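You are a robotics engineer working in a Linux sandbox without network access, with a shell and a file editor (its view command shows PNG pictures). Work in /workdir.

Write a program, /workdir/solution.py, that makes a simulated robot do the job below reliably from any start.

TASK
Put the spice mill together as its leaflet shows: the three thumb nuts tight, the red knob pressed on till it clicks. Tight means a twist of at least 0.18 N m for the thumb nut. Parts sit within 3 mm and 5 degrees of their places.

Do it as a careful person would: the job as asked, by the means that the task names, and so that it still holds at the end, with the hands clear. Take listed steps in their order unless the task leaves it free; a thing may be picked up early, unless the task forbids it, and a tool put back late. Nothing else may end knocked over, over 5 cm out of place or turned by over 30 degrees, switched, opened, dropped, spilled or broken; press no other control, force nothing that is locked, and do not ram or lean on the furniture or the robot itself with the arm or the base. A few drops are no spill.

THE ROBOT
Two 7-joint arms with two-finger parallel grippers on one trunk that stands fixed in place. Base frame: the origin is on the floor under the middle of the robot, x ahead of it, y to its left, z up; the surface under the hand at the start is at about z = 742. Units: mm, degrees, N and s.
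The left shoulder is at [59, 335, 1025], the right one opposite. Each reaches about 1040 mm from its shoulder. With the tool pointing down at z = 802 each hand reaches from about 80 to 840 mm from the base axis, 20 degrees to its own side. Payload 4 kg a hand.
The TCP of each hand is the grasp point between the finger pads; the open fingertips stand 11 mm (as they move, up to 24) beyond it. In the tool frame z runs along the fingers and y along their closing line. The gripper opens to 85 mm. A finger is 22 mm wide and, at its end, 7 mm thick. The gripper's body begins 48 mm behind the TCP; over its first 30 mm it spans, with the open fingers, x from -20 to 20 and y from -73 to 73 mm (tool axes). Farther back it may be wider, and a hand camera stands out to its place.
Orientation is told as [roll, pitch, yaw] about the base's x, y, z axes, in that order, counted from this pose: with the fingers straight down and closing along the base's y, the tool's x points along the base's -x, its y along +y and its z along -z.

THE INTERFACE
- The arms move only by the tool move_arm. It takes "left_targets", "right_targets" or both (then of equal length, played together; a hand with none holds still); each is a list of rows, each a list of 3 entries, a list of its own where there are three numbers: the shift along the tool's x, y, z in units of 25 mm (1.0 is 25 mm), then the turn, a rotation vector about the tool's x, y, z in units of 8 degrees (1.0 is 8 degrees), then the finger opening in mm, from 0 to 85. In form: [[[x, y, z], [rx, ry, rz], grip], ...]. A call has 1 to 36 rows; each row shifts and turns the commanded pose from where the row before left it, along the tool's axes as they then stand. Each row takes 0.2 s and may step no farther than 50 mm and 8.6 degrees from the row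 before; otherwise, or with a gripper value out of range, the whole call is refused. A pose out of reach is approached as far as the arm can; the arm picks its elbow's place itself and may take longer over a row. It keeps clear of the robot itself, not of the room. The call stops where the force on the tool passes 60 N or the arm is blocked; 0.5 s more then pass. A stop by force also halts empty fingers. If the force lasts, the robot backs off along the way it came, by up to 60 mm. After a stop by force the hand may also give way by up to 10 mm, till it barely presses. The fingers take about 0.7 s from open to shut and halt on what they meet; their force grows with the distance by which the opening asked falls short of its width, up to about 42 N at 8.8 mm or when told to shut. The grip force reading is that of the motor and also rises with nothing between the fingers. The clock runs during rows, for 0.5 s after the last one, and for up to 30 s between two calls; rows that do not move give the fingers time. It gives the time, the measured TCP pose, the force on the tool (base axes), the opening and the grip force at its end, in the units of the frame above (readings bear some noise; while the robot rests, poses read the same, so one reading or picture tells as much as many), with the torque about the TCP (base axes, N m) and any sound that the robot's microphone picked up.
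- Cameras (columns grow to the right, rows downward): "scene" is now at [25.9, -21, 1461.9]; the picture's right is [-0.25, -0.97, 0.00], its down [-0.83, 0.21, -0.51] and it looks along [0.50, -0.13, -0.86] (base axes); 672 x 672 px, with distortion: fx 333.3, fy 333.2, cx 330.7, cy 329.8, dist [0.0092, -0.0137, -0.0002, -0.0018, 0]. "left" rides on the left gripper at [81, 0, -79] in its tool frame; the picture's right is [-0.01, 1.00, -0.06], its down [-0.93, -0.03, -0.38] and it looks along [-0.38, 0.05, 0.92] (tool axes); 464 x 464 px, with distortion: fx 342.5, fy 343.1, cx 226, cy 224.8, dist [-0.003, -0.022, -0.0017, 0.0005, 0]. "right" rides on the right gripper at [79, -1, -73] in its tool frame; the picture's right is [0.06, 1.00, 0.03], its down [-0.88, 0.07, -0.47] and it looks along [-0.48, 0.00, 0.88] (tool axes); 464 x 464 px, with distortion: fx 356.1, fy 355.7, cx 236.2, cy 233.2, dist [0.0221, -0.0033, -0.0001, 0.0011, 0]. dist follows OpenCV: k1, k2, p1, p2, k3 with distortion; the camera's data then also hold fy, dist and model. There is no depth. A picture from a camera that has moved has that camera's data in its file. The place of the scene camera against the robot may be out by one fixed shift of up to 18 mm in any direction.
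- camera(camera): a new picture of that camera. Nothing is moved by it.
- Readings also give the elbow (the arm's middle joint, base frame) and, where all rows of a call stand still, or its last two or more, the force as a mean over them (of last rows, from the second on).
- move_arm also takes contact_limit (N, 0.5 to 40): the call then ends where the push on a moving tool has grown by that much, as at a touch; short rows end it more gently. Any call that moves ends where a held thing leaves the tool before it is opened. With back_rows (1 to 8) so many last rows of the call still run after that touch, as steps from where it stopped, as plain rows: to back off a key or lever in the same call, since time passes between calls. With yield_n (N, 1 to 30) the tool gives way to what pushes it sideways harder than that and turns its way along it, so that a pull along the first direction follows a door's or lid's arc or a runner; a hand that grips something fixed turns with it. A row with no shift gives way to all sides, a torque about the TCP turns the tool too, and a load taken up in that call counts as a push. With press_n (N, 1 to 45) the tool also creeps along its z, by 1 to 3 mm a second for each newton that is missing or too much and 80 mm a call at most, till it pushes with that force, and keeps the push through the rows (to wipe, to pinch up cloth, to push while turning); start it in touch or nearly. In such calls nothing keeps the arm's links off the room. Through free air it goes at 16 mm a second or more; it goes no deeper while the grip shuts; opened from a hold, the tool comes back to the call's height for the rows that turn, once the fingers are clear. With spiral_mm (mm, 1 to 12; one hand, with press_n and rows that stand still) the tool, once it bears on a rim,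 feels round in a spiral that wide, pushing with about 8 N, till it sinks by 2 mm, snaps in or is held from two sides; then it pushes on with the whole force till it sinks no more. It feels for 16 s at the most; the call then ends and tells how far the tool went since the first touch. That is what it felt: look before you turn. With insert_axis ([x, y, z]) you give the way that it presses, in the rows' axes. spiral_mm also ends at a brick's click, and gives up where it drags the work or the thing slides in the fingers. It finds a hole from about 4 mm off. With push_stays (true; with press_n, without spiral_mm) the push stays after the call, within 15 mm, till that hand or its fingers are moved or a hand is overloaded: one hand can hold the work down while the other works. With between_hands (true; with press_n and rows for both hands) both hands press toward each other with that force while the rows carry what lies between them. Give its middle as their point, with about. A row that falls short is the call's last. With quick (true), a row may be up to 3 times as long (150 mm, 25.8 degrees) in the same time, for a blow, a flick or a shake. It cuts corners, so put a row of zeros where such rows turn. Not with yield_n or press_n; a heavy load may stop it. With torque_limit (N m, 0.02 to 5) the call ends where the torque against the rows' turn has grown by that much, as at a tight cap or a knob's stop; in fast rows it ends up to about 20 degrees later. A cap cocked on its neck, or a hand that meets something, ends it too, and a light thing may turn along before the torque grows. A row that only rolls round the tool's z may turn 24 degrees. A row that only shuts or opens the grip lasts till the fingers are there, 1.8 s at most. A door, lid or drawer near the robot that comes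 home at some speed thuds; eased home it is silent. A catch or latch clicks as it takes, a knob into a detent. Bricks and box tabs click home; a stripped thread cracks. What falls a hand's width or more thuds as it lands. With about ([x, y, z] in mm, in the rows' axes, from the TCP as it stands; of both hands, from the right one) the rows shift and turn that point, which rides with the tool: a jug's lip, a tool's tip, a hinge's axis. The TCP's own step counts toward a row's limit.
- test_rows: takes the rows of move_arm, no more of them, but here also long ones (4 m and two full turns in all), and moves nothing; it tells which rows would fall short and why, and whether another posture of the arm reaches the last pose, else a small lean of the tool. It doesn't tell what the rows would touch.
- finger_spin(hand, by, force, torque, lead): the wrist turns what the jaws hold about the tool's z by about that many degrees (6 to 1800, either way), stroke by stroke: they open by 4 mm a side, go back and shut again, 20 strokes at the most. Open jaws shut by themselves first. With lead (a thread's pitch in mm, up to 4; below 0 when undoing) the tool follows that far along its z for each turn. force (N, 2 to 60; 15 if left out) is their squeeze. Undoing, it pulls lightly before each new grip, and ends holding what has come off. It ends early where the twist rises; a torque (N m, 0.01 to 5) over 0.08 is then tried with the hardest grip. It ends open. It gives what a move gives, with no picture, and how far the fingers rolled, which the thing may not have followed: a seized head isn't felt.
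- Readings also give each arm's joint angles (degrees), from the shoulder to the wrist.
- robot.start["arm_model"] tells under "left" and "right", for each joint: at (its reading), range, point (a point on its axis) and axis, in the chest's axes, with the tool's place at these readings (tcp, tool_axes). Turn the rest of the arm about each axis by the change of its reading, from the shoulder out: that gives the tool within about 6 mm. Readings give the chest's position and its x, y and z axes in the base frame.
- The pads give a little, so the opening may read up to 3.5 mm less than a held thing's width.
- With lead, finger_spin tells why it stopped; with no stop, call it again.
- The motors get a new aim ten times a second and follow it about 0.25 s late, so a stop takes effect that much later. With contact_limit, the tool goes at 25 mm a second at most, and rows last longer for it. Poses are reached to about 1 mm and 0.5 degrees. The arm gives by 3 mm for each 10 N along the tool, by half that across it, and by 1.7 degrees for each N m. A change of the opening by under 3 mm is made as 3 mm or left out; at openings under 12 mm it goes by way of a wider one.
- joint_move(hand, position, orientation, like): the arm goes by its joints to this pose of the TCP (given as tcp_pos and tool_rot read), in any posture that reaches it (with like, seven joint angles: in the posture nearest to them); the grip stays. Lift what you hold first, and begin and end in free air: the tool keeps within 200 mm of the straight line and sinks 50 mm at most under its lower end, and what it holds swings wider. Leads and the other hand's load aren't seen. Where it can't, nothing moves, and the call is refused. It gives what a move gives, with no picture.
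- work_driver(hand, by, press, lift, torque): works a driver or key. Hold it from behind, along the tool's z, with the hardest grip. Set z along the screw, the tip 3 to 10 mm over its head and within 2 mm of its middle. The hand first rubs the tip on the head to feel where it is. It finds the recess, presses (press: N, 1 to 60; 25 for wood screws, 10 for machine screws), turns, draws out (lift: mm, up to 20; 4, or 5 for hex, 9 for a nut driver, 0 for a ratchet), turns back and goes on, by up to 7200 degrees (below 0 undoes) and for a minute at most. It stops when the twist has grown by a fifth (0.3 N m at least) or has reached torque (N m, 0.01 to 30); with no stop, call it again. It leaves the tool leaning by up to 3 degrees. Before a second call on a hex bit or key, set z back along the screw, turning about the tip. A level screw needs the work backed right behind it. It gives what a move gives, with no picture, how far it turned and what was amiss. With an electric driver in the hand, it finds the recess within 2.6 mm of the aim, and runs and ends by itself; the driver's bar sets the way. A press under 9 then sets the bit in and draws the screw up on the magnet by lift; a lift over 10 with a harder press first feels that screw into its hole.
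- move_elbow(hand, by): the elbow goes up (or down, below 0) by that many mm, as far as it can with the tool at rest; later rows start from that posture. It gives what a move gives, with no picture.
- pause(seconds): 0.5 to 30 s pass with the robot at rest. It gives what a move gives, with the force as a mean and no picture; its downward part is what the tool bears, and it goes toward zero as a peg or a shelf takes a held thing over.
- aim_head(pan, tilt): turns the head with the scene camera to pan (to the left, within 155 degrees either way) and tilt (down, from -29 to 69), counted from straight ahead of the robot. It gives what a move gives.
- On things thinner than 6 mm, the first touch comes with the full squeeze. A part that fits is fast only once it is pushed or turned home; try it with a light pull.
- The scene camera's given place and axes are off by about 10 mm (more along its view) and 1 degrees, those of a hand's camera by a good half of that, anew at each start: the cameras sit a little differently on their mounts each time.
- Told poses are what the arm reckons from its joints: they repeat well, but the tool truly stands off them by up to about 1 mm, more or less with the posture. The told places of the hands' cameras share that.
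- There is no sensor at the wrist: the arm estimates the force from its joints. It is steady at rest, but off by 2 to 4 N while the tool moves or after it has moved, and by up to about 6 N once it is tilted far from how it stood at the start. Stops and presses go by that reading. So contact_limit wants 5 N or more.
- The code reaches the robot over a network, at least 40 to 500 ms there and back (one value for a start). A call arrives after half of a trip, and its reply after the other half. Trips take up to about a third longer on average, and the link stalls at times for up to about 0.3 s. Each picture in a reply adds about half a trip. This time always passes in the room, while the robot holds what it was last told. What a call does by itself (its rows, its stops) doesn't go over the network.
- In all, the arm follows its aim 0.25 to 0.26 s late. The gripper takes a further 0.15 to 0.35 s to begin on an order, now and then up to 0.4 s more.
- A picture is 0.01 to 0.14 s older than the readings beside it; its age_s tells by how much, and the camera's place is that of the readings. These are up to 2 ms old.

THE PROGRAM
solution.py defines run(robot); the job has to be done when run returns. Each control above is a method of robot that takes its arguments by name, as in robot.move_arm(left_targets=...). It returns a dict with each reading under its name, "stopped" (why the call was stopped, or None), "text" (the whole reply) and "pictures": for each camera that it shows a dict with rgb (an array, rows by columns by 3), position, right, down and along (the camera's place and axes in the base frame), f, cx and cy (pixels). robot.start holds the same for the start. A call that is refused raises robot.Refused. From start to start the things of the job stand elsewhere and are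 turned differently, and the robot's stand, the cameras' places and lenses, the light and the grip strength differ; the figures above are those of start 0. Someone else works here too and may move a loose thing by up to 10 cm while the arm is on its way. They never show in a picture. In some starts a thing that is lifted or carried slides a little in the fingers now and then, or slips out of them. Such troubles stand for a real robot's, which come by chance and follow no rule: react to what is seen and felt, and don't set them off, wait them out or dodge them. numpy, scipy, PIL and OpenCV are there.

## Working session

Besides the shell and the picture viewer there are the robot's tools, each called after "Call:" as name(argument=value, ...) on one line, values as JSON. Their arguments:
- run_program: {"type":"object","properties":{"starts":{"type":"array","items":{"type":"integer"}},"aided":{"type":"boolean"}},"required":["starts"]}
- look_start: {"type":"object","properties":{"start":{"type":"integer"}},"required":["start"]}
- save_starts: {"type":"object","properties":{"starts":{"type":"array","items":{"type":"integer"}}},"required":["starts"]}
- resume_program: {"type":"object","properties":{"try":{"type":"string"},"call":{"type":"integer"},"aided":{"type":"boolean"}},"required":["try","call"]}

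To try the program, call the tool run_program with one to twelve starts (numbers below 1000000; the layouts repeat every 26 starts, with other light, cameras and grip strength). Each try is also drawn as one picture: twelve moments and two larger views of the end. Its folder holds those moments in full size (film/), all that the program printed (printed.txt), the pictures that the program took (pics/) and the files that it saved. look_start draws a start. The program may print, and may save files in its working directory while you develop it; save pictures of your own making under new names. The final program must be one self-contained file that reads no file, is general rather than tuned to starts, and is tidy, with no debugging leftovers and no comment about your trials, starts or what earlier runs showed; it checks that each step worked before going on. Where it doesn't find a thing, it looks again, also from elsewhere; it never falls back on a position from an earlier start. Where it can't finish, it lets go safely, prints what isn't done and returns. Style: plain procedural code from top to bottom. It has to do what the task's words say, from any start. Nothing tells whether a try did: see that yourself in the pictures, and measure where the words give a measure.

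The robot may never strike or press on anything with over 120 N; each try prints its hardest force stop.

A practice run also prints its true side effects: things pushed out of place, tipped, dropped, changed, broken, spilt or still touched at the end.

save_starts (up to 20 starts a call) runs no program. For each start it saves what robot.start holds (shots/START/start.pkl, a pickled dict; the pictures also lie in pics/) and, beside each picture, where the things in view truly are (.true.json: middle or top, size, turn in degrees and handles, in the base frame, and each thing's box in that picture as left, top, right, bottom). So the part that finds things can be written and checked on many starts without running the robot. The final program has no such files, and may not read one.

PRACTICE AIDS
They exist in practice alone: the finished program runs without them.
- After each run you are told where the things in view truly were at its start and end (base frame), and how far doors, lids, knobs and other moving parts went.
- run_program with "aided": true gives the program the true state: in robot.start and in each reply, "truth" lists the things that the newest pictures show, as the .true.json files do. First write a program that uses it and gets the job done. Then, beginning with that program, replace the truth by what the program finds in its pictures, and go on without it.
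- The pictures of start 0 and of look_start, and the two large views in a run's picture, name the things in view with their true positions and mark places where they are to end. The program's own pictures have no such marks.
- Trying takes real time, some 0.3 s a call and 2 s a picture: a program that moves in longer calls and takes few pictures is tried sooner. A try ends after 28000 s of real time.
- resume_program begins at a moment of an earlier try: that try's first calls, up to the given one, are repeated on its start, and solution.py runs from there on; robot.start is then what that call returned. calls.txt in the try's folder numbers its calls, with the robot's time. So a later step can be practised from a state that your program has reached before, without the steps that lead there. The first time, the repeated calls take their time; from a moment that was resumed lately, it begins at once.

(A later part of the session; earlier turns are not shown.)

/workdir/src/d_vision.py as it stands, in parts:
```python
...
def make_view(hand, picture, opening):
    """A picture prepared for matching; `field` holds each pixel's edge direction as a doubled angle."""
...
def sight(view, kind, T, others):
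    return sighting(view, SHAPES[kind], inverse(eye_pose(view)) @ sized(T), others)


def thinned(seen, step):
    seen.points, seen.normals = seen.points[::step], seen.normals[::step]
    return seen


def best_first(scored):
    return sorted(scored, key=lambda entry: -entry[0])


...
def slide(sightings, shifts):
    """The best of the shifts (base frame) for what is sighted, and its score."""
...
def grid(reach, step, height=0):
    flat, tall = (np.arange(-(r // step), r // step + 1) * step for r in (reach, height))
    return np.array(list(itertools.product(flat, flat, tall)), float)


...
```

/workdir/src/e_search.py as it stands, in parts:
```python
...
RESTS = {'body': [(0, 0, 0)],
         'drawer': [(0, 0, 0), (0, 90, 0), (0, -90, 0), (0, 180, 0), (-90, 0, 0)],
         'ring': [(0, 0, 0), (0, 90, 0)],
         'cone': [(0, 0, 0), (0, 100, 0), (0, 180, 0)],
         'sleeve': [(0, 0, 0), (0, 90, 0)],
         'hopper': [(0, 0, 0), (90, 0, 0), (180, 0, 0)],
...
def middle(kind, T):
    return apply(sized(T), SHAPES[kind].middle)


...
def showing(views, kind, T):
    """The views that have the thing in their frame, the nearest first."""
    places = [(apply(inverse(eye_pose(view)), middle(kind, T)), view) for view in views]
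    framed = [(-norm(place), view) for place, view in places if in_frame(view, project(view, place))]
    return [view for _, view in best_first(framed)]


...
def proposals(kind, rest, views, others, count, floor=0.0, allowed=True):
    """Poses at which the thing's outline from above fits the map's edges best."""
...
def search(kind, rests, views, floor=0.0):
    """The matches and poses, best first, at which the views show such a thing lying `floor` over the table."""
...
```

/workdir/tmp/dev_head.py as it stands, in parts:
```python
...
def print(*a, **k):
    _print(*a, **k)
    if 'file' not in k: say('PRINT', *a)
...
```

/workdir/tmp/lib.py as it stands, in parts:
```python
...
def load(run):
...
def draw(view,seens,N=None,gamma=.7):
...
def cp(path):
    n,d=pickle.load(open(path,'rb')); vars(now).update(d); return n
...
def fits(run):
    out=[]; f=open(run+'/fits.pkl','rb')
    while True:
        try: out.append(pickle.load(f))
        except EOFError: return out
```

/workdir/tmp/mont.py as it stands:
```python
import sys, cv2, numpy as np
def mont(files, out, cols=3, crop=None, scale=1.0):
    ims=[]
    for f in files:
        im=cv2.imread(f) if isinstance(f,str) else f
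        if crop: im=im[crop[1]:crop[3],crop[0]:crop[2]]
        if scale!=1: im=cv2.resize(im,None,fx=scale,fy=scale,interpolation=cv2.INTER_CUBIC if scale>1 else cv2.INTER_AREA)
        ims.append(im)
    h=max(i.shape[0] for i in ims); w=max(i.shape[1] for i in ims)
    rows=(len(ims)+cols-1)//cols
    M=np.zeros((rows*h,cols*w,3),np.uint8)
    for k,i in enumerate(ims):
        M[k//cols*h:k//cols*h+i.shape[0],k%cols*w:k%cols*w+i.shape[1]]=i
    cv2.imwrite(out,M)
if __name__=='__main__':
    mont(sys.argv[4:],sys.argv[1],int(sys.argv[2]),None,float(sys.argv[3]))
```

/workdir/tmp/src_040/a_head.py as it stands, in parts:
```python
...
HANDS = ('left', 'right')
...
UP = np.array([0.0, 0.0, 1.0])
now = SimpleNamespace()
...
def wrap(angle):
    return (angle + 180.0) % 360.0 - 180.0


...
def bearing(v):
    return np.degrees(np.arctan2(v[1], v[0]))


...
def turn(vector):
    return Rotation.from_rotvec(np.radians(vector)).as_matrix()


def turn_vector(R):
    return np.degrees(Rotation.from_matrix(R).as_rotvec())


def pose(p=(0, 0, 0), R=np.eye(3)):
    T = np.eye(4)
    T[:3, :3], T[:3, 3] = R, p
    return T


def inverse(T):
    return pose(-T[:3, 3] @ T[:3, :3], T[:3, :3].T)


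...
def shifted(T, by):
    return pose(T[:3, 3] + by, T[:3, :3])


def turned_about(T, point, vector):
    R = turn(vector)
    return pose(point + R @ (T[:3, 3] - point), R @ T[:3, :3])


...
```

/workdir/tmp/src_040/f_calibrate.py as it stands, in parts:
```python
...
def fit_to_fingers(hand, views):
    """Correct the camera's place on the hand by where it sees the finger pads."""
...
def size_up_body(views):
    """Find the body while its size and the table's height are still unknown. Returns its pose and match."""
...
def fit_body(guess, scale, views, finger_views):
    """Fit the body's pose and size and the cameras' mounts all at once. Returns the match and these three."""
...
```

```bash
cd /workdir && cat tmp/x1.py; head -40 runs/041_start60/log.txt; ls runs/041_start60/pics | head -70; cat tmp/mk.sh tmp/final.sh tmp/ed.py; ls runs | wc -l; df -h . | tail -1
```

```text
exec(open('/workdir/tmp/lib.py').read())
def pv(f,o=85):
    p=json.load(open(f[:-3]+'json')); p['rgb']=cv2.imread(f)[:,:,::-1]
    return make_view(f.split('_')[-1][:-4],p,o)
ims=[]
run,kind='runs/041_start56','drawer'
cp(run+'/cp_01.pkl')
pics=sorted((f for f in glob.glob(run+'/pics/*.png') if '/000_' not in f),key=lambda f:int(os.path.basename(f).split('_')[0]))
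V=[pv(f) for f in pics[8:20]]
i=[t.kind for t in now.things].index(kind); T=now.things[i].pose
for t in now.things[i:]: t.pose=None
for s,F in search(kind,RESTS[kind][:1],V): print(s,middle(kind,F),bearing(F[:3,0]))
true=T@pose(R=turn(180*UP))
for P in (T,true):
    s,P=home_in(kind,P,V,besides()); W=showing(V,kind,P)
    print(s,[(len(sight(v,kind,P,besides()).points),sight(v,kind,P,besides()).whole) for v in W])
    for v in (W*3)[:3]: ims.append(draw(v,[sight(v,kind,P,besides())],190))
mont(ims,'tmp/m.png',3)
   2    1    > joint_move {'hand': 'right', 'position': [480.0, -520.0, 1072.0], 'orientation': [0.0, 0.0, 180.0], 'like': [-23.72212389963999, 20.55197375214452, 0.0, 76.28436155551039, -0.0, 83.16366472005907, 23.72212389963999]}  [-0.1, 1.3, -0.6]
  14   27    > joint_move {'hand': 'left', 'position': [480.0, 520.0, 1022.0], 'orientation': [0.0, 0.0, 180.0], 'like': [-23.72212389963999, 21.889876372272244, 0.0, 83.58150962461576, 0.0, 74.52861404124712, 23.722123899640003]}  [-0.1, 2.6, 0.4]
  38   64    > move_elbow {'hand': 'left', 'by': 28.346309682374795}  [-1.4, 0.5, 0.2]
  39   65    > joint_move {'hand': 'left', 'position': [480.0, 520.0, 1022.0], 'orientation': [0.0, 0.0, 180.0], 'like': [-23.72212389963999, 21.889876372272244, 0.0, 83.58150962461576, 0.0, 74.52861404124712, 23.722123899640003]}  [-0.7, 0.8, -1.7]
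  47   79    > move_elbow {'hand': 'right', 'by': 24.279148220827437}  [1.5, -0.8, -0.8]
  54   96    > joint_move {'hand': 'right', 'position': [480.0, -520.0, 1069.27443307702], 'orientation': [0.0, 0.0, 180.0], 'like': [-23.72212389963999, 20.598995927041102, 0.0, 76.7155729099444, -0.0, 82.68543119124246, 23.722123899639985]}  [-1.1, 1.9, -1.2]
  62  117    > move_elbow {'hand': 'right', 'by': 18.824996961705665}  [-0.7, 1.1, -1.6]
  66  128    > move_elbow {'hand': 'left', 'by': 22.420789763732955}  [-0.5, 3.3, 0.9]
  73  140    > move_elbow {'hand': 'left', 'by': 20.443808143209708}  [-1.1, 1.4, 0.5]
  76  147    > aim_head {'pan': 0, 'tilt': 45}  [0.7, 0.4, -1.1]
  77  149 leaflet 0.57 [ 845.   -128.    736.64] -94.67 447.12 None
  77  149 finds [(0.39, [822.0, 183.0, 747.0], 0), (0.39, [822.0, 183.0, 747.0], 0), (0.19, [454.0, -113.0, 747.0], 0), (0.19, [454.0, -113.0, 747.0], 0), (0.19, [668.0, 73.0, 746.0], 0), (0.19, [668.0, 73.0, 746.0], 0)]
  85  194    > move_elbow {'hand': 'left', 'by': 29.078565332238668}  [-1.8, 3.2, -0.6]
  86  196   fit 1 inspect ring 0.28 [-0.01 -0.    0.07] [-0. -0.  0.] true [ 0.3  1.1 11.4] tilt 0
  86  196   fit 2 inspect ring 0.29 [ 0.06  0.01 -0.01] [-0.    0.    0.01] true [-0.6  1.1 11.5] tilt 0
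  86  196    flip -inf
  86  196   fit 3 fit_leaning ring 0.41 [0.11 0.08 0.26] [0.61 1.32 0.12] true [-2.7  1.   6.2] tilt 0
  86  196   fit 4 fit_leaning ring 0.39 [ 0.02 -0.09  0.58] [-0.01  0.28 -0.04] true [-1.1  1.2  4.4] tilt 0
  86  196   fit 5 fit_leaning ring 0.45 [0.13 0.08 0.37] [ 0.01 -0.4   0.07] true [-0.7  1.   4.1] tilt 0
  86  196 inspect ring 0.45 10.2 true [-0.7  1.   4.1] tilt 0
  86  196 finds [(0.38, [610.0, -285.0, 743.0], 172), (0.33, [632.0, -290.0, 743.0], 172), (0.31, [607.0, -286.0, 743.0], 172), (0.3, [591.0, -283.0, 743.0], 172), (0.29, [630.0, -289.0, 743.0], 172), (0.28, [845.0, -171.0, 749.0], 90)]
  91  238    > move_elbow {'hand': 'right', 'by': 22.689083856902016}  [1.1, -0.4, -2.7]
  96  248    > move_elbow {'hand': 'right', 'by': 67.71793602934804}  [-0.3, -1.0, -1.6]
  97  250   fit 6 inspect crank 0.32 [0.09 0.03 0.01] [-0.   -0.   -0.12] true [ 0.2  1.2 17.3] tilt 0
  97  250   fit 7 inspect crank 0.22 [-0.36  0.01 -0.17] [ 0.    0.   -0.18] true [ 0.6  1.7 17.3] tilt 0
  97  250   fit 8 inspect crank 0.20 [-0.67 -0.16 -0.11] [-0.    0.   -0.06] true [23.  -2.9 17.4] tilt 0
  97  250   fit 9 inspect crank 0.17 [-0.08  0.06 -0.08] [-0.   -0.   -0.04] true [-0.7 -2.5 11.5] tilt 0
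  97  250   fit 10 inspect crank 0.16 [-0.1   0.11 -0.14] [ 0.    0.   -0.13] true [-0.9  2.1 11.8] tilt 0
  97  250    flip -inf
  97  250   fit 11 fit_leaning crank 0.50 [-0.27  0.16  0.18] [0.62 0.67 0.05] true [-1.   0.5 14.1] tilt 0
  97  250   fit 12 fit_leaning crank 0.45 [0.22 0.01 0.46] [-0.75 -0.32 -0.11] true [ 0.   1.2 15.8] tilt 0
  97  250   fit 13 fit_leaning crank 0.42 [-0.03  0.21  0.42] [ 1.16 -0.96 -0.08] true [ 0.3  0.5 15.3] tilt 0
  97  250 inspect crank 0.5 177.62 true [-1.   0.5 14.1] tilt 0
  97  250 finds [(0.31, [759.0, 421.0, 750.0], 81), (0.26, [757.0, 424.0, 750.0], 81), (0.26, [666.0, 67.0, 750.0], 80), (0.25, [665.0, 72.0, 750.0], 80), (0.2, [668.0, 59.0, 755.0], 180), (0.19, [668.0, 59.0, 755.0], 180)]
 106  282   fit 14 inspect knob 0.15 [-0.11  0.11 -0.04] [ 0.    0.   -0.38] true [ -93.6 -351.3   11.2] tilt 81
 106  282   fit 15 inspect knob 0.19 [-0.12 -0.13  0.08] [0.  0.  1.1] true [ -91.9 -355.7   11. ] tilt 81
 106  282    flip -inf
 106  282   fit 16 fit_leaning knob 0.28 [0.07 0.11 0.64] [-0.04 -0.14  0.41] true [ -93.4 -357.4    8.9] tilt 81
 106  282   fit 17 fit_leaning knob 0.29 [0.17 0.21 0.3 ] [-0.2  -0.61  1.21] true [ -93.5 -357.5   10.7] tilt 81
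 106  282   fit 18 fit_leaning knob 0.29 [0.12 0.21 0.77] [-0.2  -0.54  1.2 ] true [ -93.5 -357.4   10.3] tilt 81
000_left.json
000_left.png
000_right.json
000_right.png
000_scene.json
000_scene.png
007_left.json
007_left.png
009_left.json
009_left.png
011_left.json
011_left.png
014_left.json
014_left.png
021_right.json
021_right.png
023_right.json
023_right.png
025_right.json
025_right.png
028_right.json
028_right.png
033_left.json
033_left.png
036_left.json
036_left.png
038_left.json
038_left.png
041_left.json
041_left.png
043_left.json
043_left.png
046_left.json
046_left.png
052_right.json
052_right.png
055_right.json
055_right.png
057_right.json
057_right.png
061_right.json
061_right.png
063_right.json
063_right.png
066_right.json
066_right.png
072_right.json
072_right.png
075_right.json
075_right.png
077_right.json
077_right.png
081_right.json
081_right.png
087_left.json
087_left.png
089_left.json
089_left.png
092_left.json
092_left.png
095_left.json
095_left.png
099_scene.json
099_scene.png
102_left.json
102_left.png
104_left.json
104_left.png
106_left.json
106_left.png
#!/bin/sh
cd /workdir && cat src/*.py tmp/dev_head.py tmp/$1.py > solution.py && python3 -m py_compile solution.py && echo ok
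#!/bin/sh
cd /workdir && cat src/*.py | grep -v '^ *say(' > solution.py && python3 -m py_compile solution.py && python3 tmp/lint.py

def sub(path, old, new, count=1):
    path='/workdir/src/'+path; s=open(path).read()
    assert old in s, (path, old)
    open(path,'w').write(s.replace(old,new,count))
def cut(path, start, end, new):
    path='/workdir/src/'+path; s=open(path).read()
    i=s.index(start); j=s.index(end,i) if end else len(s)
    open(path,'w').write(s[:i]+new+s[j:])
122
/dev/vda        252G  7.4G   74G  10% /
```

```bash
cd /workdir && cat > tmp/x2.py <<'EOF'
exec(open('/workdir/tmp/lib.py').read())
import re
def pv(f,o=85):
    p=json.load(open(f[:-3]+'json')); p['rgb']=cv2.imread(f)[:,:,::-1]
    return make_view(f.split('_')[-1][:-4],p,o)
def setup(run):
    cp(run+'/cp_01.pkl')
    pics=sorted((f for f in glob.glob(run+'/pics/*.png') if '/000_' not in f),key=lambda f:int(os.path.basename(f).split('_')[0]))
    calls=[int(l.split()[0]) for l in open(run+'/calls.txt') if 'camera' in l]
    op={}
    for l in open(run+'/joints.txt'):
        op[int(l.split()[0])]=float(re.search(r'open (\S+)',l)[1])
    n=[i for i,f in enumerate(pics) if 'scene' in f][0]
    V=[pv(f,op[max(k for k in op if k<c)]) for f,c in zip(pics[:n],calls)]
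    fi=[i for i,v in enumerate(V) if v.opening<40]
    now.scale,now.table=1.0,742.0; now.leaflet=pose()
    for t in now.things: t.pose=None
    FV=[]
    for h in HANDS:
        i=[i for i in fi if V[i].hand==h][-1]
        F=[V[i-3],V[i-1],V[i]]; fit_to_fingers(h,F); FV+=F
    b=[t for f in fits(run) for t in f['truth'] if t['name'].endswith('body')][0]
    s=sum(b['size'])/464; R=turn(b['yaw']*UP); o=np.array(b['centre'])-s*R@(0,-10,77); o[2]=b['foot_top_z'][0]
    return FV,V[fi[-1]+1:fi[-1]+13],V[fi[-1]+13:],pose(o,R),s
if __name__=='__main__':
    FV,S,C,B,s=setup(sys.argv[1])
    print(len(C),B[:3,3],bearing(B[:3,0]),s)
    views=S
    tried = []
    for now.scale in np.arange(0.9, 1.11, 0.04):
        for guess in proposals('body', RESTS['body'][0], views, [], 2):
            near = showing(views, 'body', guess)[:5]
            for yaw in (-3, 0, 3, 177, 180, 183):
                T = turned_about(guess, middle('body', guess) / 2 + guess[:3, 3] / 2, yaw * UP)
                score, shift = slide([thinned(sight(view, 'body', T, []), 4) for view in near], grid(15, 2.5, 18))
                tried.append((score, shifted(T, shift), now.scale))
    fitted=[]
    for sc,T,scale in best_first(tried)[:10]:
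        r=fit_body(T,scale,showing(views,'body',T),[]); fitted.append(r)
        print(round(sc,2),T[:3,3]-B[:3,3],round(wrap(bearing(T[:3,0])-bearing(B[:3,0])),1),round(scale,2),'->',round(r[0],2),r[1][:3,3]-B[:3,3],round(wrap(bearing(r[1][:3,0])-bearing(B[:3,0])),1),round(r[2],3))
    _,body,scale,m=best_first(fitted[:6])[0]
    now.scale=scale
    r=fit_body(body,scale,C+showing(views,'body',body),FV)
    print(round(r[0],2),r[1][:3,3]-B[:3,3],round(wrap(bearing(r[1][:3,0])-bearing(B[:3,0])),1),round(r[2],3))
    for h in HANDS: print(h,(inverse(now.mount[h])@r[3][h])[:3,3],turn_vector((inverse(now.mount[h])@r[3][h])[:3,:3]))
    now.mount=r[3]; now.scale=r[2]
    mont([draw(v,[sight(v,'body',r[1],[])]) for v in C+showing(views,'body',body)][:12],'tmp/m.png',4)
EOF
time python3 tmp/x2.py runs/041_start60
```

```text
8 [ 698.61 -132.12  748.  ] -96.00000000000001 1.0668103448275863
0.56 [-3.67 -1.03 -8.5 ] 0.0 1.1 -> 0.6 [-2.23 -0.   -8.73] 0.3 1.096
0.55 [-3.55 -0.74 -8.5 ] -180.0 1.1 -> 0.58 [-1.87  0.07 -8.71] -179.7 1.096
0.52 [-2.61 -0.38  1.5 ] -180.0 1.06 -> 0.58 [-1.35  0.13  1.53] -179.7 1.063
0.49 [-3.15 -1.28  4.  ] -180.0 1.06 -> 0.58 [-1.3   0.09  3.75] -179.7 1.055
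0.47 [-2.61  0.12  1.5 ] 0.0 1.06 -> 0.6 [-1.64  0.08  1.51] 0.3 1.062
0.45 [ -4.61   0.12 -11.  ] -180.0 1.1 -> 0.58 [ -2.09   0.07 -11.  ] -179.7 1.104
0.44 [-3.11 -0.38 11.5 ] -180.0 1.02 -> 0.58 [-0.93  0.16 11.69] -179.7 1.029
0.44 [-3.11  0.62 11.5 ] 0.0 1.02 -> 0.6 [-1.17  0.14 11.68] 0.3 1.029
0.43 [-3.65 -0.75 -6.  ] 3.0 1.1 -> 0.6 [-2.11  0.03 -6.47] 0.4 1.088
0.43 [ -5.11   0.62 -13.5 ] 0.0 1.1 -> 0.6 [ -2.62   0.02 -13.28] 0.3 1.111
0.59 [-0.97 -0.04  0.53] 0.1 1.064
left [ 0.47  1.44 -1.12] [ 0.77 -0.19  0.06]
right [ 0.62  1.48 -0.26] [ 0.71 -0.2   0.25]
real	0m9.347s
user	0m9.326s
sys	0m0.240s
```

```bash
cd /workdir && cat > tmp/x3.py <<'EOF'
__name__='x'
exec(open('/workdir/tmp/x2.py').read())
run=sys.argv[1]
cp(run+'/cp_01.pkl'); print(now.scale,now.table,now.body.pose[:3,3],bearing(now.body.pose[:3,0])); M=dict(now.mount)
FV,S,C,B,s=setup(run)
for h in HANDS: print(h,(inverse(now.mount[h])@M[h])[:3,3],turn_vector((inverse(now.mount[h])@M[h])[:3,:3]))
print([ (v.hand) for v in showing(S,'body',B)])
for dz,sc in ((-13,1.11),(-11,1.104),(-8.7,1.096),(11.7,1.03)):
  for yaw in (0,180):
    body=turned_about(shifted(B,(-2,0,dz)),B[:3,3],yaw*UP); now.scale=sc
    r=fit_body(body,sc,C+showing(S,'body',body),FV)
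    print(dz,yaw,round(r[0],2),r[1][:3,3]-B[:3,3],round(wrap(bearing(r[1][:3,0])-bearing(B[:3,0])),1),round(r[2],3))
EOF
time python3 tmp/x3.py runs/041_start60
```

```text
1.1066595635041054 736.6381613256144 [ 697.46 -132.37  736.64] -95.85029951493402
left [ 0.27  0.96 -0.62] [ 0.48 -0.14 -0.02]
right [ 0.79  1.37 -0.03] [ 0.64 -0.29  0.2 ]
['right']
-13 0 0.37 [ -1.18  -0.23 -13.01] 0.2 1.111
-13 180 0.21 [  1.3   -0.08 -11.81] -179.8 1.107
-11 0 0.37 [ -1.13  -0.25 -12.18] 0.2 1.109
-11 180 0.22 [ 1.26 -0.08 -9.84] -179.8 1.101
-8.7 0 0.38 [ -0.98  -0.35 -11.52] 0.2 1.107
-8.7 180 0.27 [ 1.27  0.03 -7.62] -179.8 1.094
11.7 0 0.58 [-1.11  0.04  1.72] 0.1 1.06
11.7 180 0.2 [ 1.11  0.   11.  ] 179.8 1.028
real	0m5.543s
user	0m5.445s
sys	0m0.104s
```

View /workdir/tmp/m.png

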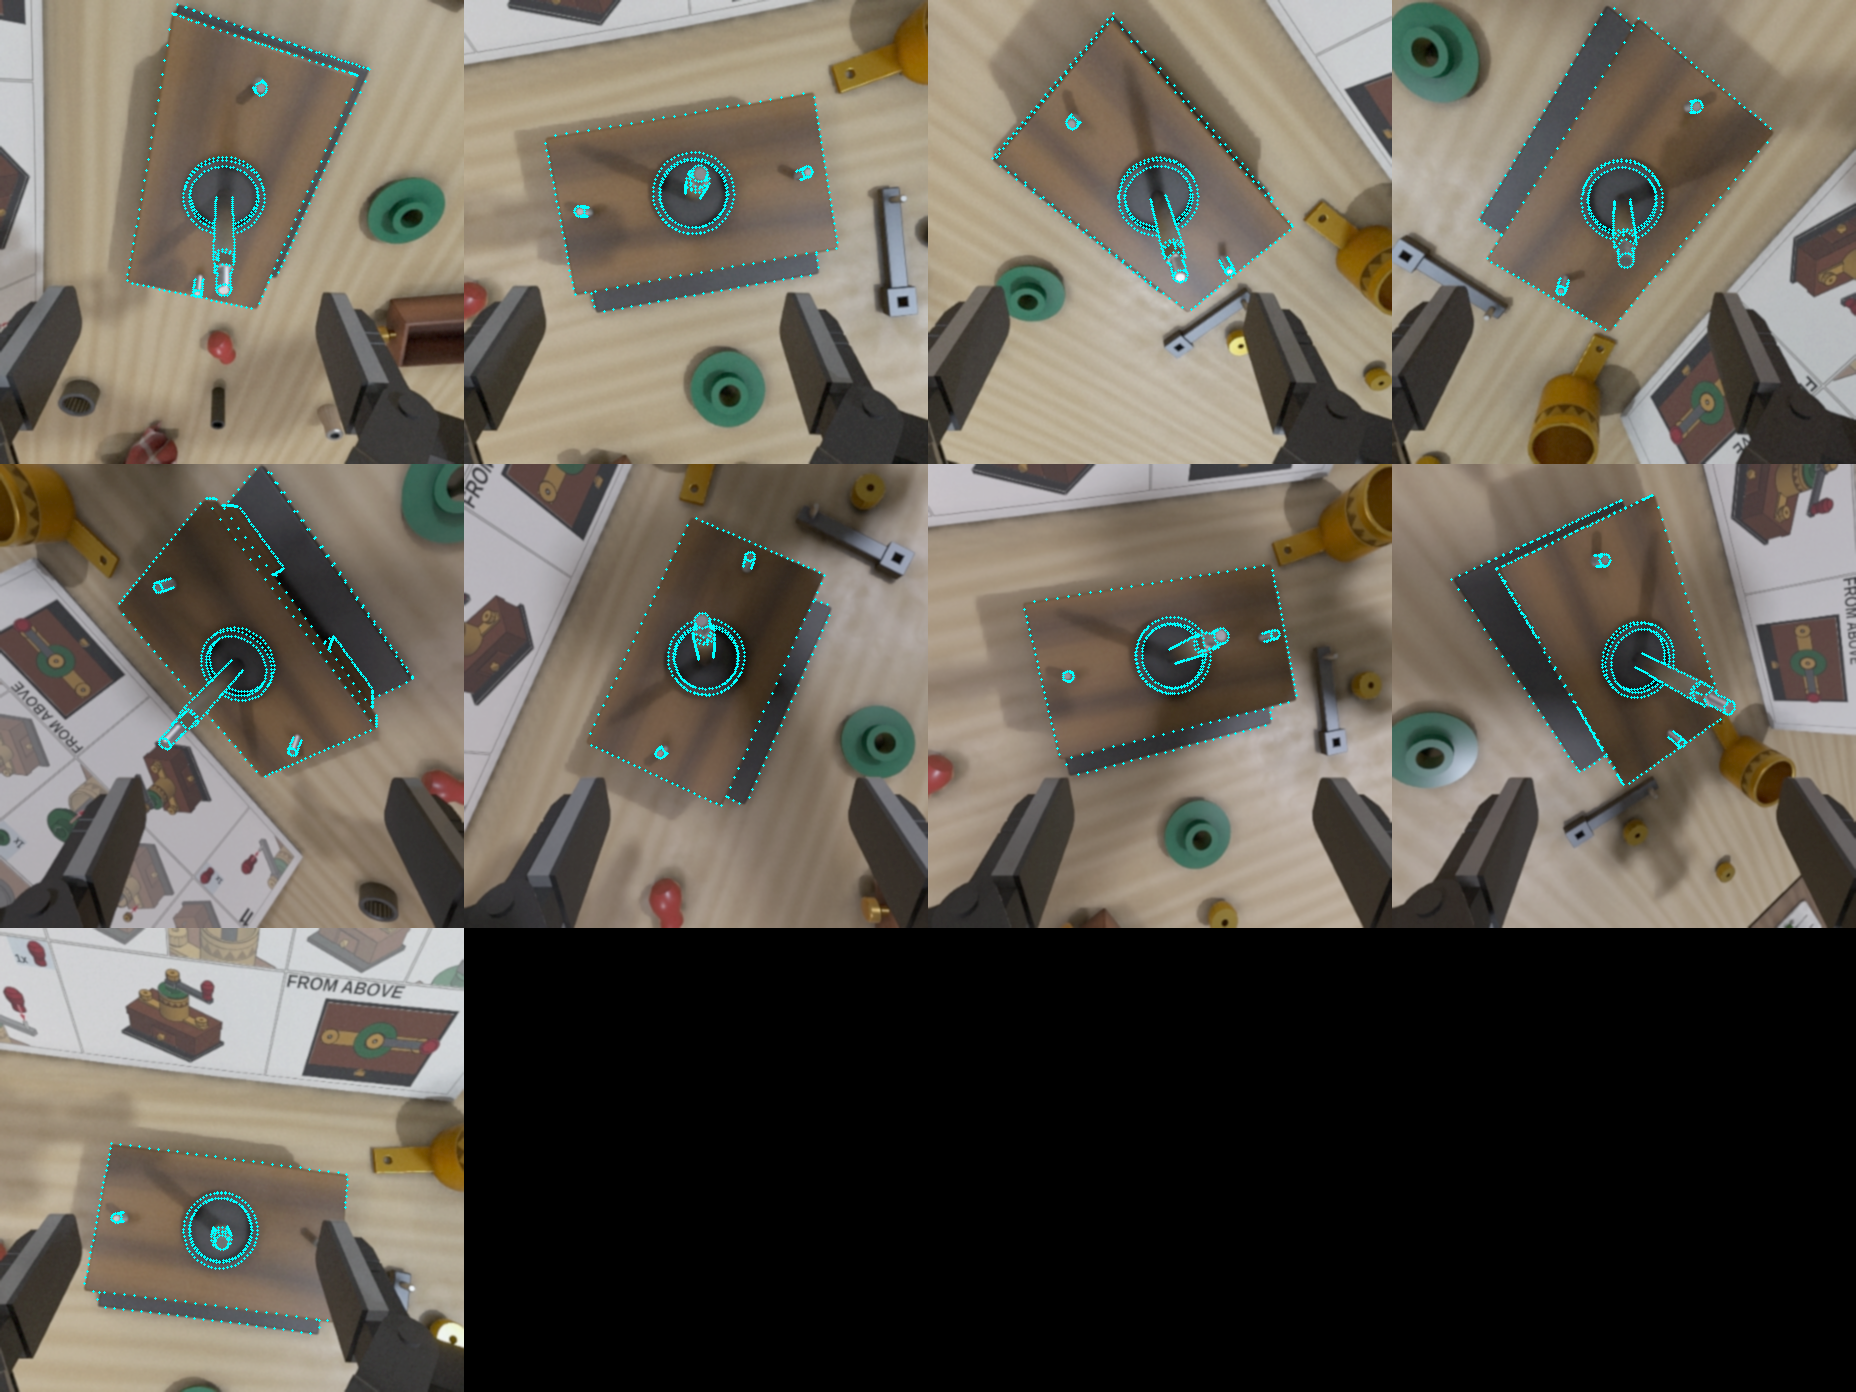

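```bash
cd /workdir && cat > tmp/x4.py <<'EOF'
_n=__name__; __name__='x'
exec(open('/workdir/tmp/x2.py').read()); __name__=_n
from multiprocessing import Pool
def work(run):
    try: FV,S,C,B,s=setup(run)
    except Exception as e: print(run,'skip',e); return
    t0=time.time()
    def f(r): return '%.2f %s %.1f %.3f'%(r[0],(r[1][:3,3]-B[:3,3]).round(1),wrap(bearing(r[1][:3,0])-bearing(B[:3,0])),r[2]-s)
    r1=size_up_body(C)
    r=fit_body(r1[1],r1[2],C+showing(S,'body',r1[1]),FV)
    print(run[5:],len(C),len(showing(S,'body',B)),'|',f(r1),'|',f(r),round(time.time()-t0),flush=True)
with Pool(2) as p: p.map(work,sys.argv[1:],1)
EOF
ls runs | tr '\n' ' '; time python3 tmp/x4.py runs/041_* runs/040_*
```

```text
002_start0 003_start0 005_start0 006_start11 006_start2 007_start0 008_start0 009_start1 010_start2 010_start4 010_start5 010_start7 010_start8 010_start9 011_start10 011_start11 011_start12 011_start26 011_start29 011_start6 012_start2 012_start4 013_start2 014_start2 015_start2 016_start2 017_start2 018_start2 019_start2 020_start2 021_start4 022_start4 023_start4 024_start4 025_start4 026_start0 026_start1 026_start10 026_start12 026_start3 026_start5 026_start6 026_start7 027_start0 027_start11 027_start2 027_start3 027_start4 027_start6 027_start8 027_start9 028_start1 028_start10 028_start12 028_start4 028_start5 028_start6 028_start7 028_start9 029_start27 029_start28 029_start29 029_start31 029_start33 029_start34 029_start36 029_start37 030_start37 031_start30 031_start32 031_start35 031_start38 032_start13 032_start14 032_start15 032_start16 032_start17 032_start18 033_start13 033_start14 033_start16 034_start13 034_start14 034_start15 034_start16 034_start17 034_start18 035_start15 036_start19 036_start20 036_start21 036_start22 036_start23 036_start24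 036_start25 037_start20 039_start20 039_start46 040_start39 040_start40 040_start41 040_start42 040_start43 040_start44 040_start45 040_start47 040_start48 040_start49 040_start50 040_start51 041_start52 041_start53 041_start54 041_start55 041_start56 041_start57 041_start58 041_start59 041_start60 041_start61 041_start62 041_start63 041_start53 8 2 | 0.59 [0.2 0.4 0.4] -0.1 -0.003 | 0.58 [0.1 0.3 0.4] -0.3 -0.002 11
041_start52 8 2 | 0.59 [ 0.5 -0.1 -0.1] -0.1 -0.003 | 0.60 [ 0.3 -0.1  0.5] -0.4 -0.004 12
041_start54 8 2 | 0.60 [-0.8  0.3 -0.2] 0.1 -0.003 | 0.60 [-0.8  0.3 -0.6] 0.2 -0.001 13
041_start55 8 2 | 0.55 [-0.3 -0.   0.7] -0.1 -0.003 | 0.54 [-0.4  0.1  0.2] -0.2 -0.001 14
041_start56 8 2 | 0.60 [-0.9  0.1  2.2] -0.5 -0.010 | 0.60 [-0.9  0.1  1. ] -0.3 -0.005 15
041_start57 8 2 | 0.59 [-0.7  0.1 -0.4] 0.0 -0.002 | 0.59 [-0.6  0.1 -0.8] 0.2 -0.000 14
041_start58 8 2 | 0.58 [-0.1 -0.2  0.9] -0.2 -0.003 | 0.58 [-0.1 -0.2  0.7] -0.3 -0.001 15
041_start59 8 3 | 0.62 [-0.5 -0.3  1.4] -0.1 -0.006 | 0.61 [-0.4 -0.3  0.8] 0.4 -0.004 15
041_start60 8 1 | 0.59 [-0.9 -0.1  0.2] 0.2 -0.003 | 0.59 [-0.9 -0.   0.4] 0.1 -0.002 15
041_start61 8 1 | 0.59 [-0.3 -0.1 -1.3] 0.2 0.001 | 0.58 [-0.2 -0.1 -1.2] 0.2 0.001 14
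041_start63 8 2 | 0.58 [ 0.5  0.4 -0.7] -0.0 0.002 | 0.57 [ 0.5  0.4 -0.5] -0.0 0.001 13
041_start62 8 2 | 0.54 [-0.8  0.7  1.2] -0.5 -0.007 | 0.55 [-0.6  0.5  0.2] -0.2 -0.003 15
040_start40 8 2 | 0.60 [-0.1  0.1 -0.1] 0.6 -0.002 | 0.60 [-0.1  0.1 -0.4] 0.3 -0.001 13
040_start39 8 2 | 0.62 [-0.8  0.1  0.8] -0.7 -0.001 | 0.61 [-0.8  0.1  0.4] -0.5 -0.001 15
040_start42 8 2 | 0.60 [ 0.  -0.2 -0.4] -0.3 0.002 | 0.60 [ 0.1 -0.2 -0.6] -0.3 0.002 13
040_start41 8 2 | 0.58 [-0.2  0.4  0.8] -0.2 -0.005 | 0.59 [-0.2  0.4  0.6] -0.2 -0.005 14
040_start44 8 2 | 0.60 [ 0.1  0.3 -0.5] -0.2 0.001 | 0.60 [-0.1  0.3 -0.2] -0.1 0.001 13
040_start43 8 4 | 0.57 [ 0.8 -0.3  0.5] -0.2 -0.001 | 0.57 [ 0.9 -0.4  0.3] -0.1 -0.001 14
040_start47 8 2 | 0.61 [-0.2  0.6 -0.3] 0.7 -0.001 | 0.61 [-0.2  0.5 -0.1] 0.6 -0.001 13
040_start45 8 2 | 0.60 [-0.6 -0.1 -0.3] -0.3 0.002 | 0.59 [-0.6 -0.1  0.1] -0.3 0.001 14
040_start49 8 2 | 0.60 [0.3 1.5 2. ] 0.5 -0.007 | 0.60 [0.4 1.4 1.8] 0.2 -0.006 12
040_start48 8 2 | 0.56 [ 0.4 -0.2 -0.3] 0.1 0.001 | 0.56 [ 0.4 -0.1  0.2] 0.1 -0.001 14
040_start50 8 2 | 0.60 [ 0.1  0.1 -0.1] -0.2 0.001 | 0.61 [0.  0.2 0.6] -0.3 -0.001 13
040_start51 8 2 | 0.56 [ 0.3  0.2 -1.5] 0.5 0.003 | 0.56 [ 0.1  0.3 -0.8] 0.4 0.002 13
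real	2m56.215s
user	5m43.058s
sys	0m1.843s
```

```bash
cd /workdir && awk '/checkpoint 02/,/checkpoint 03/' runs/041_start56/log.txt | cut -c1-200
```

```text
  77  146 checkpoint 02
  77  146 DONE make_room
  79  183    > move_elbow {'hand': 'right', 'by': 25.68363405949208}  [-0.8, 1.4, 0.3]
  80  185   fit 1 look_at drawer 0.35 [ 0.07 -0.1  -0.14] [-0.   -0.    0.02] true [14.2  2.5  0.3] tilt 0
  80  185   fit 2 overturned drawer 0.27 [ 0.06  0.07 -0.  ] [-0.   -0.   -0.04] true [14.1  2.4  0.3] tilt 0
  80  185    flip -0.13
  80  185   fit 3 look_at drawer 0.35 [ 0.09 -0.   -0.14] [-0.   -0.   -0.03] true [14.1  2.5  0.4] tilt 0
  83  189   fit 4 look_at drawer 0.36 [-0.14  0.07  0.26] [ 0.  -0.   0.1] true [14.2  2.4  0.2] tilt 0
  83  189   fit 5 overturned drawer 0.32 [0.01 0.13 0.19] [-0.    0.   -0.03] true [14.2  2.3 -0. ] tilt 0
  83  189    flip -0.09
  83  189   fit 6 look_at drawer 0.36 [-0.06 -0.02  0.07] [ 0.   -0.    0.03] true [14.3  2.4  0.1] tilt 0
  87  196   fit 7 measure_hold drawer 0.33 [-0.02  0.1   0.04] [ 0.02 -0.1  -0.03] true [13.9  2.2  0.6] tilt 0
  87  196   fit 8 measure_hold drawer 0.32 [0.08 0.01 0.  ] [ 0.04 -0.2   0.  ] true [13.8  2.2  0.6] tilt 0
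  87  196    hold drawer 0.0 0.33 0.32 [0.06 0.11 0.04] 0.3
  91  205   fit 9 measure_hold drawer 0.32 [ 0.05 -0.07  0.01] [-0.05  0.03  0.05] true [  0.6 -15.3   0.6] tilt 0
  91  205   fit 10 measure_hold drawer 0.31 [ 0.1  -0.11  0.25] [0.1  0.01 0.  ] true [  0.5 -15.2   0.8] tilt 0
  91  205    hold drawer 0.33 0.32 0.31 [ 0.16 -0.19 -0.24] 0.08
  91  205   fit 11 measure body 0.61 [ 0.55 -0.69 -0.04] [-0.   -0.    0.08] true [ 0.3  0.7 -0. ] tilt 0
  91  205   fit 12 measure body 0.61 [-0.19  0.11  0.09] [-0.  -0.   0.1] true [ 0.2  0.7 -0.1] tilt 0
  91  205   fit 13 measure body 0.61 [-0.01  0.05  0.12] [-0. -0. -0.] true [ 0.2  0.6 -0.2] tilt 0
  96  210    > move_arm {'contact_limit': 6} stopped in row 7 (right hand): touch [0.0, -0.5, 1.5]
  97  212    > move_arm {'contact_limit': 6} stopped in row 6 (right hand): touch [-1.8, 0.5, 1.1]
 102  217    > move_arm {'contact_limit': 6} stopped in row 7 (right hand): touch [-0.1, 1.0, 0.6]
 103  219    > move_arm {'contact_limit': 6} stopped in row 7 (right hand): touch [0.5, 1.9, 0.8]
 106  224    > move_arm {'contact_limit': 6} stopped in row 8 (right hand): touch [-0.6, 2.5, 0.9]
 107  226    > move_arm {'contact_limit': 6} stopped in row 8 (right hand): touch [0.5, 1.3, 0.1]
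 108  228    > move_arm {'contact_limit': 6} stopped in row 7 (right hand): touch [0.4, 2.2, 0.6]
 109  230    > move_arm {'contact_limit': 6} stopped in row 8 (right hand): touch [0.1, 0.7, 0.5]
 110  232    > move_arm {'contact_limit': 6} stopped in row 9 (right hand): touch [0.1, 0.5, 0.7]
 111  234    > move_arm {'contact_limit': 6} stopped in row 7 (right hand): touch [-1.3, 0.8, 0.8]
 115  240    > move_arm {'contact_limit': 6} stopped in row 12 (right hand): touch [-0.2, 0.0, -0.8]
 116  243    > move_arm {'contact_limit': 6} stopped in row 7 (right hand): touch [0.2, 1.1, 0.1]
 117  245    > move_arm {'contact_limit': 6} stopped in row 6 (right hand): touch [0.3, 0.5, 0.4]
 117  247 PRINT Setback: the drawer does not go in
 120  253   fit 14 measure_hold drawer 0.02 [ 0.07  0.01 -0.  ] [ 0.    0.   -0.06] true [ 6.6  0.4 19.3] tilt 36
 120  253   fit 15 measure_hold drawer 0.10 [ 0.09  0.1  -0.1 ] [ 0.02 -0.12 -0.  ] true [ 6.8  0.3 31.1] tilt 36
 120  253    hold drawer 0.32 0.02 0.1 [ -0.06   0.07 -11.75] 9.12
 121  253    > move_arm {'contact_limit': 6} stopped in row 13 (right hand): touch [1.5, 0.6, 0.6]
 122  257    > move_arm {'contact_limit': 6} stopped in row 5 (right hand): touch [0.5, 0.9, 1.1]
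 127  265    > move_elbow {'hand': 'right', 'by': 18.846050308676695}  [1.0, -0.2, 1.3]
 129  273    > joint_move {'hand': 'right', 'position': [480.0, -520.0, 1027.756657522882], 'orientation': [0.0, 0.0, 180.0], 'like': [-23.72212389963999, 21.685774468108058, 0.0, 82.80454125925232, -
 131  281    > move_elbow {'hand': 'left', 'by': 24.944767917857007}  [0.1, 0.6, 1.7]
 132  283   fit 16 look_at drawer 0.34 [-0.   -0.49 -0.15] [-0.    0.   -0.56] true [14.7  2.1 -0.3] tilt 0
 132  283   fit 17 overturned drawer 0.26 [-0.19 -0.09 -0.01] [-0.    0.    0.16] true [14.9  2.2 -0.3] tilt 0
 132  283    flip -0.13
 132  283   fit 18 look_at drawer 0.37 [ 0.13 -0.04 -0.39] [-0.    0.    0.06] true [14.6  2.1  0.1] tilt 0
 135  287   fit 19 look_at drawer 0.32 [ 0.12 -0.27 -0.27] [-0.    0.   -0.13] true [14.4  2.4  0.3] tilt 0
 135  287   fit 20 overturned drawer 0.26 [-0.04 -0.02  0.09] [-0.    0.    0.09] true [14.5  2.4  0.2] tilt 0
 135  287    flip -0.11
 135  287   fit 21 look_at drawer 0.35 [ 0.09  0.09 -0.14] [-0.    0.    0.02] true [14.3  2.3  0.5] tilt 0
 142  297   fit 22 measure_hold drawer 0.34 [-0.43  0.11 -0.09] [0.01 0.05 0.08] true [15.1  2.4  0.6] tilt 0
 142  297   fit 23 measure_hold drawer 0.35 [ 0.05  0.01 -0.09] [-0.    0.02 -0.  ] true [15.1  2.4  0.7] tilt 0
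 142  297    hold drawer 0.0 0.34 0.35 [-0.38  0.12 -0.18] 0.11
 145  307    > move_elbow {'hand': 'left', 'by': 23.363284710007065}  [-0.2, -0.6, 2.0]
 148  312   fit 24 measure_hold drawer 0.26 [-0.13  0.03 -0.05] [ 0.03  0.01 -0.26] true [  3.3 -13.7   1.3] tilt 0
 148  312   fit 25 measure_hold drawer 0.28 [-0.08  0.43  0.28] [0.14 0.01 0.  ] true [  3.4 -13.6   1.5] tilt 0
 148  312    hold drawer 0.34 0.26 0.28 [-0.17 -0.14 -0.27] 0.31
 148  312   fit 26 measure body 0.09 [-0.34 -0.31  0.33] [ 0.   -0.    0.14] true [  1.5 -15.1  -0.6] tilt 0
 148  312   fit 27 measure body 0.18 [ 0.15 -0.3   0.02] [-0.    0.   -0.11] true [  2.7 -11.9  -0.3] tilt 0
 148  312   fit 28 measure body 0.19 [ 0.06 -0.22  0.01] [-0.    0.   -0.02] true [  2.6 -11.7  -0.3] tilt 0
 148  312   fit 29 measure body 0.66 [ 0.29 -0.29 -0.51] [0.   0.   0.16] true [ 2.5 -0.7  0.3] tilt 0
 148  312   fit 30 measure body 0.67 [ 0.03 -0.3  -0.56] [0.   0.   0.06] true [ 2.5 -0.4  0.8] tilt 0
 159  329    > move_elbow {'hand': 'left', 'by': 19.224496088580736}  [-1.3, -0.6, 1.7]
 160  330   fit 31 measure body 0.25 [ 0.7  -1.   -0.54] [-0.    0.   -0.17] true [ 1.8 -6.4  1.4] tilt 0
 160  330   fit 32 measure body 0.40 [ 0.02 -1.34 -0.48] [-0.   -0.    0.17] true [ 0.9 -2.8  1.3] tilt 0
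 160  330   fit 33 measure body 0.43 [-0.06 -0.94 -0.42] [ 0.  -0.   0.4] true [ 0.9 -1.9  1.7] tilt 0
 160  330   fit 34 measure body 0.64 [ 0.36 -0.75 -0.44] [0.   0.   0.27] true [ 1.3 -0.2  1.3] tilt 0
 160  330   fit 35 measure body 0.64 [-0.01 -0.22 -0.17] [0.   0.   0.04] true [ 1.3 -0.   1.4] tilt 0
 163  337    > move_arm {'contact_limit': 6} stopped in row 32 (left hand): touch [-0.5, 1.0, 1.1]
 164  346 drawer short -0.26
 168  350   fit 36 gap_of drawer 0.06 [ 0.4  -0.07  0.03] [-0.    0.01 -0.  ] true [1.4 0.2 1.4] tilt 0
 168  350    gap drawer [-1.09  0.73 -0.7 ] 0.06
 171  359    > move_elbow {'hand': 'left', 'by': 30.5588243121872}  [0.6, 0.2, 2.3]
 178  372    > move_elbow {'hand': 'left', 'by': 19.983639674802134}  [0.8, -0.6, 1.9]
 179  373   fit 37 measure body 0.48 [ 0.08 -0.39  0.49] [ 0.   -0.   -0.07] true [ 2.2 -0.6  0.9] tilt 0
 179  373   fit 38 measure body 0.48 [0.04 0.07 0.39] [ 0.   -0.   -0.13] true [ 2.3 -0.3  1. ] tilt 0
 179  373   fit 39 measure body 0.49 [0.06 0.03 0.19] [ 0.   -0.   -0.07] true [ 2.2 -0.3  0.8] tilt 0
 179  373   fit 40 gap_of drawer 0.50 [-0.01 -0.11  0.19] [-0. -0. -0.] true [1.6 1.6 0.6] tilt 0
 179  373    gap drawer [-0.69  0.89 -1.31] 0.5
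 179  373 checkpoint 03
```

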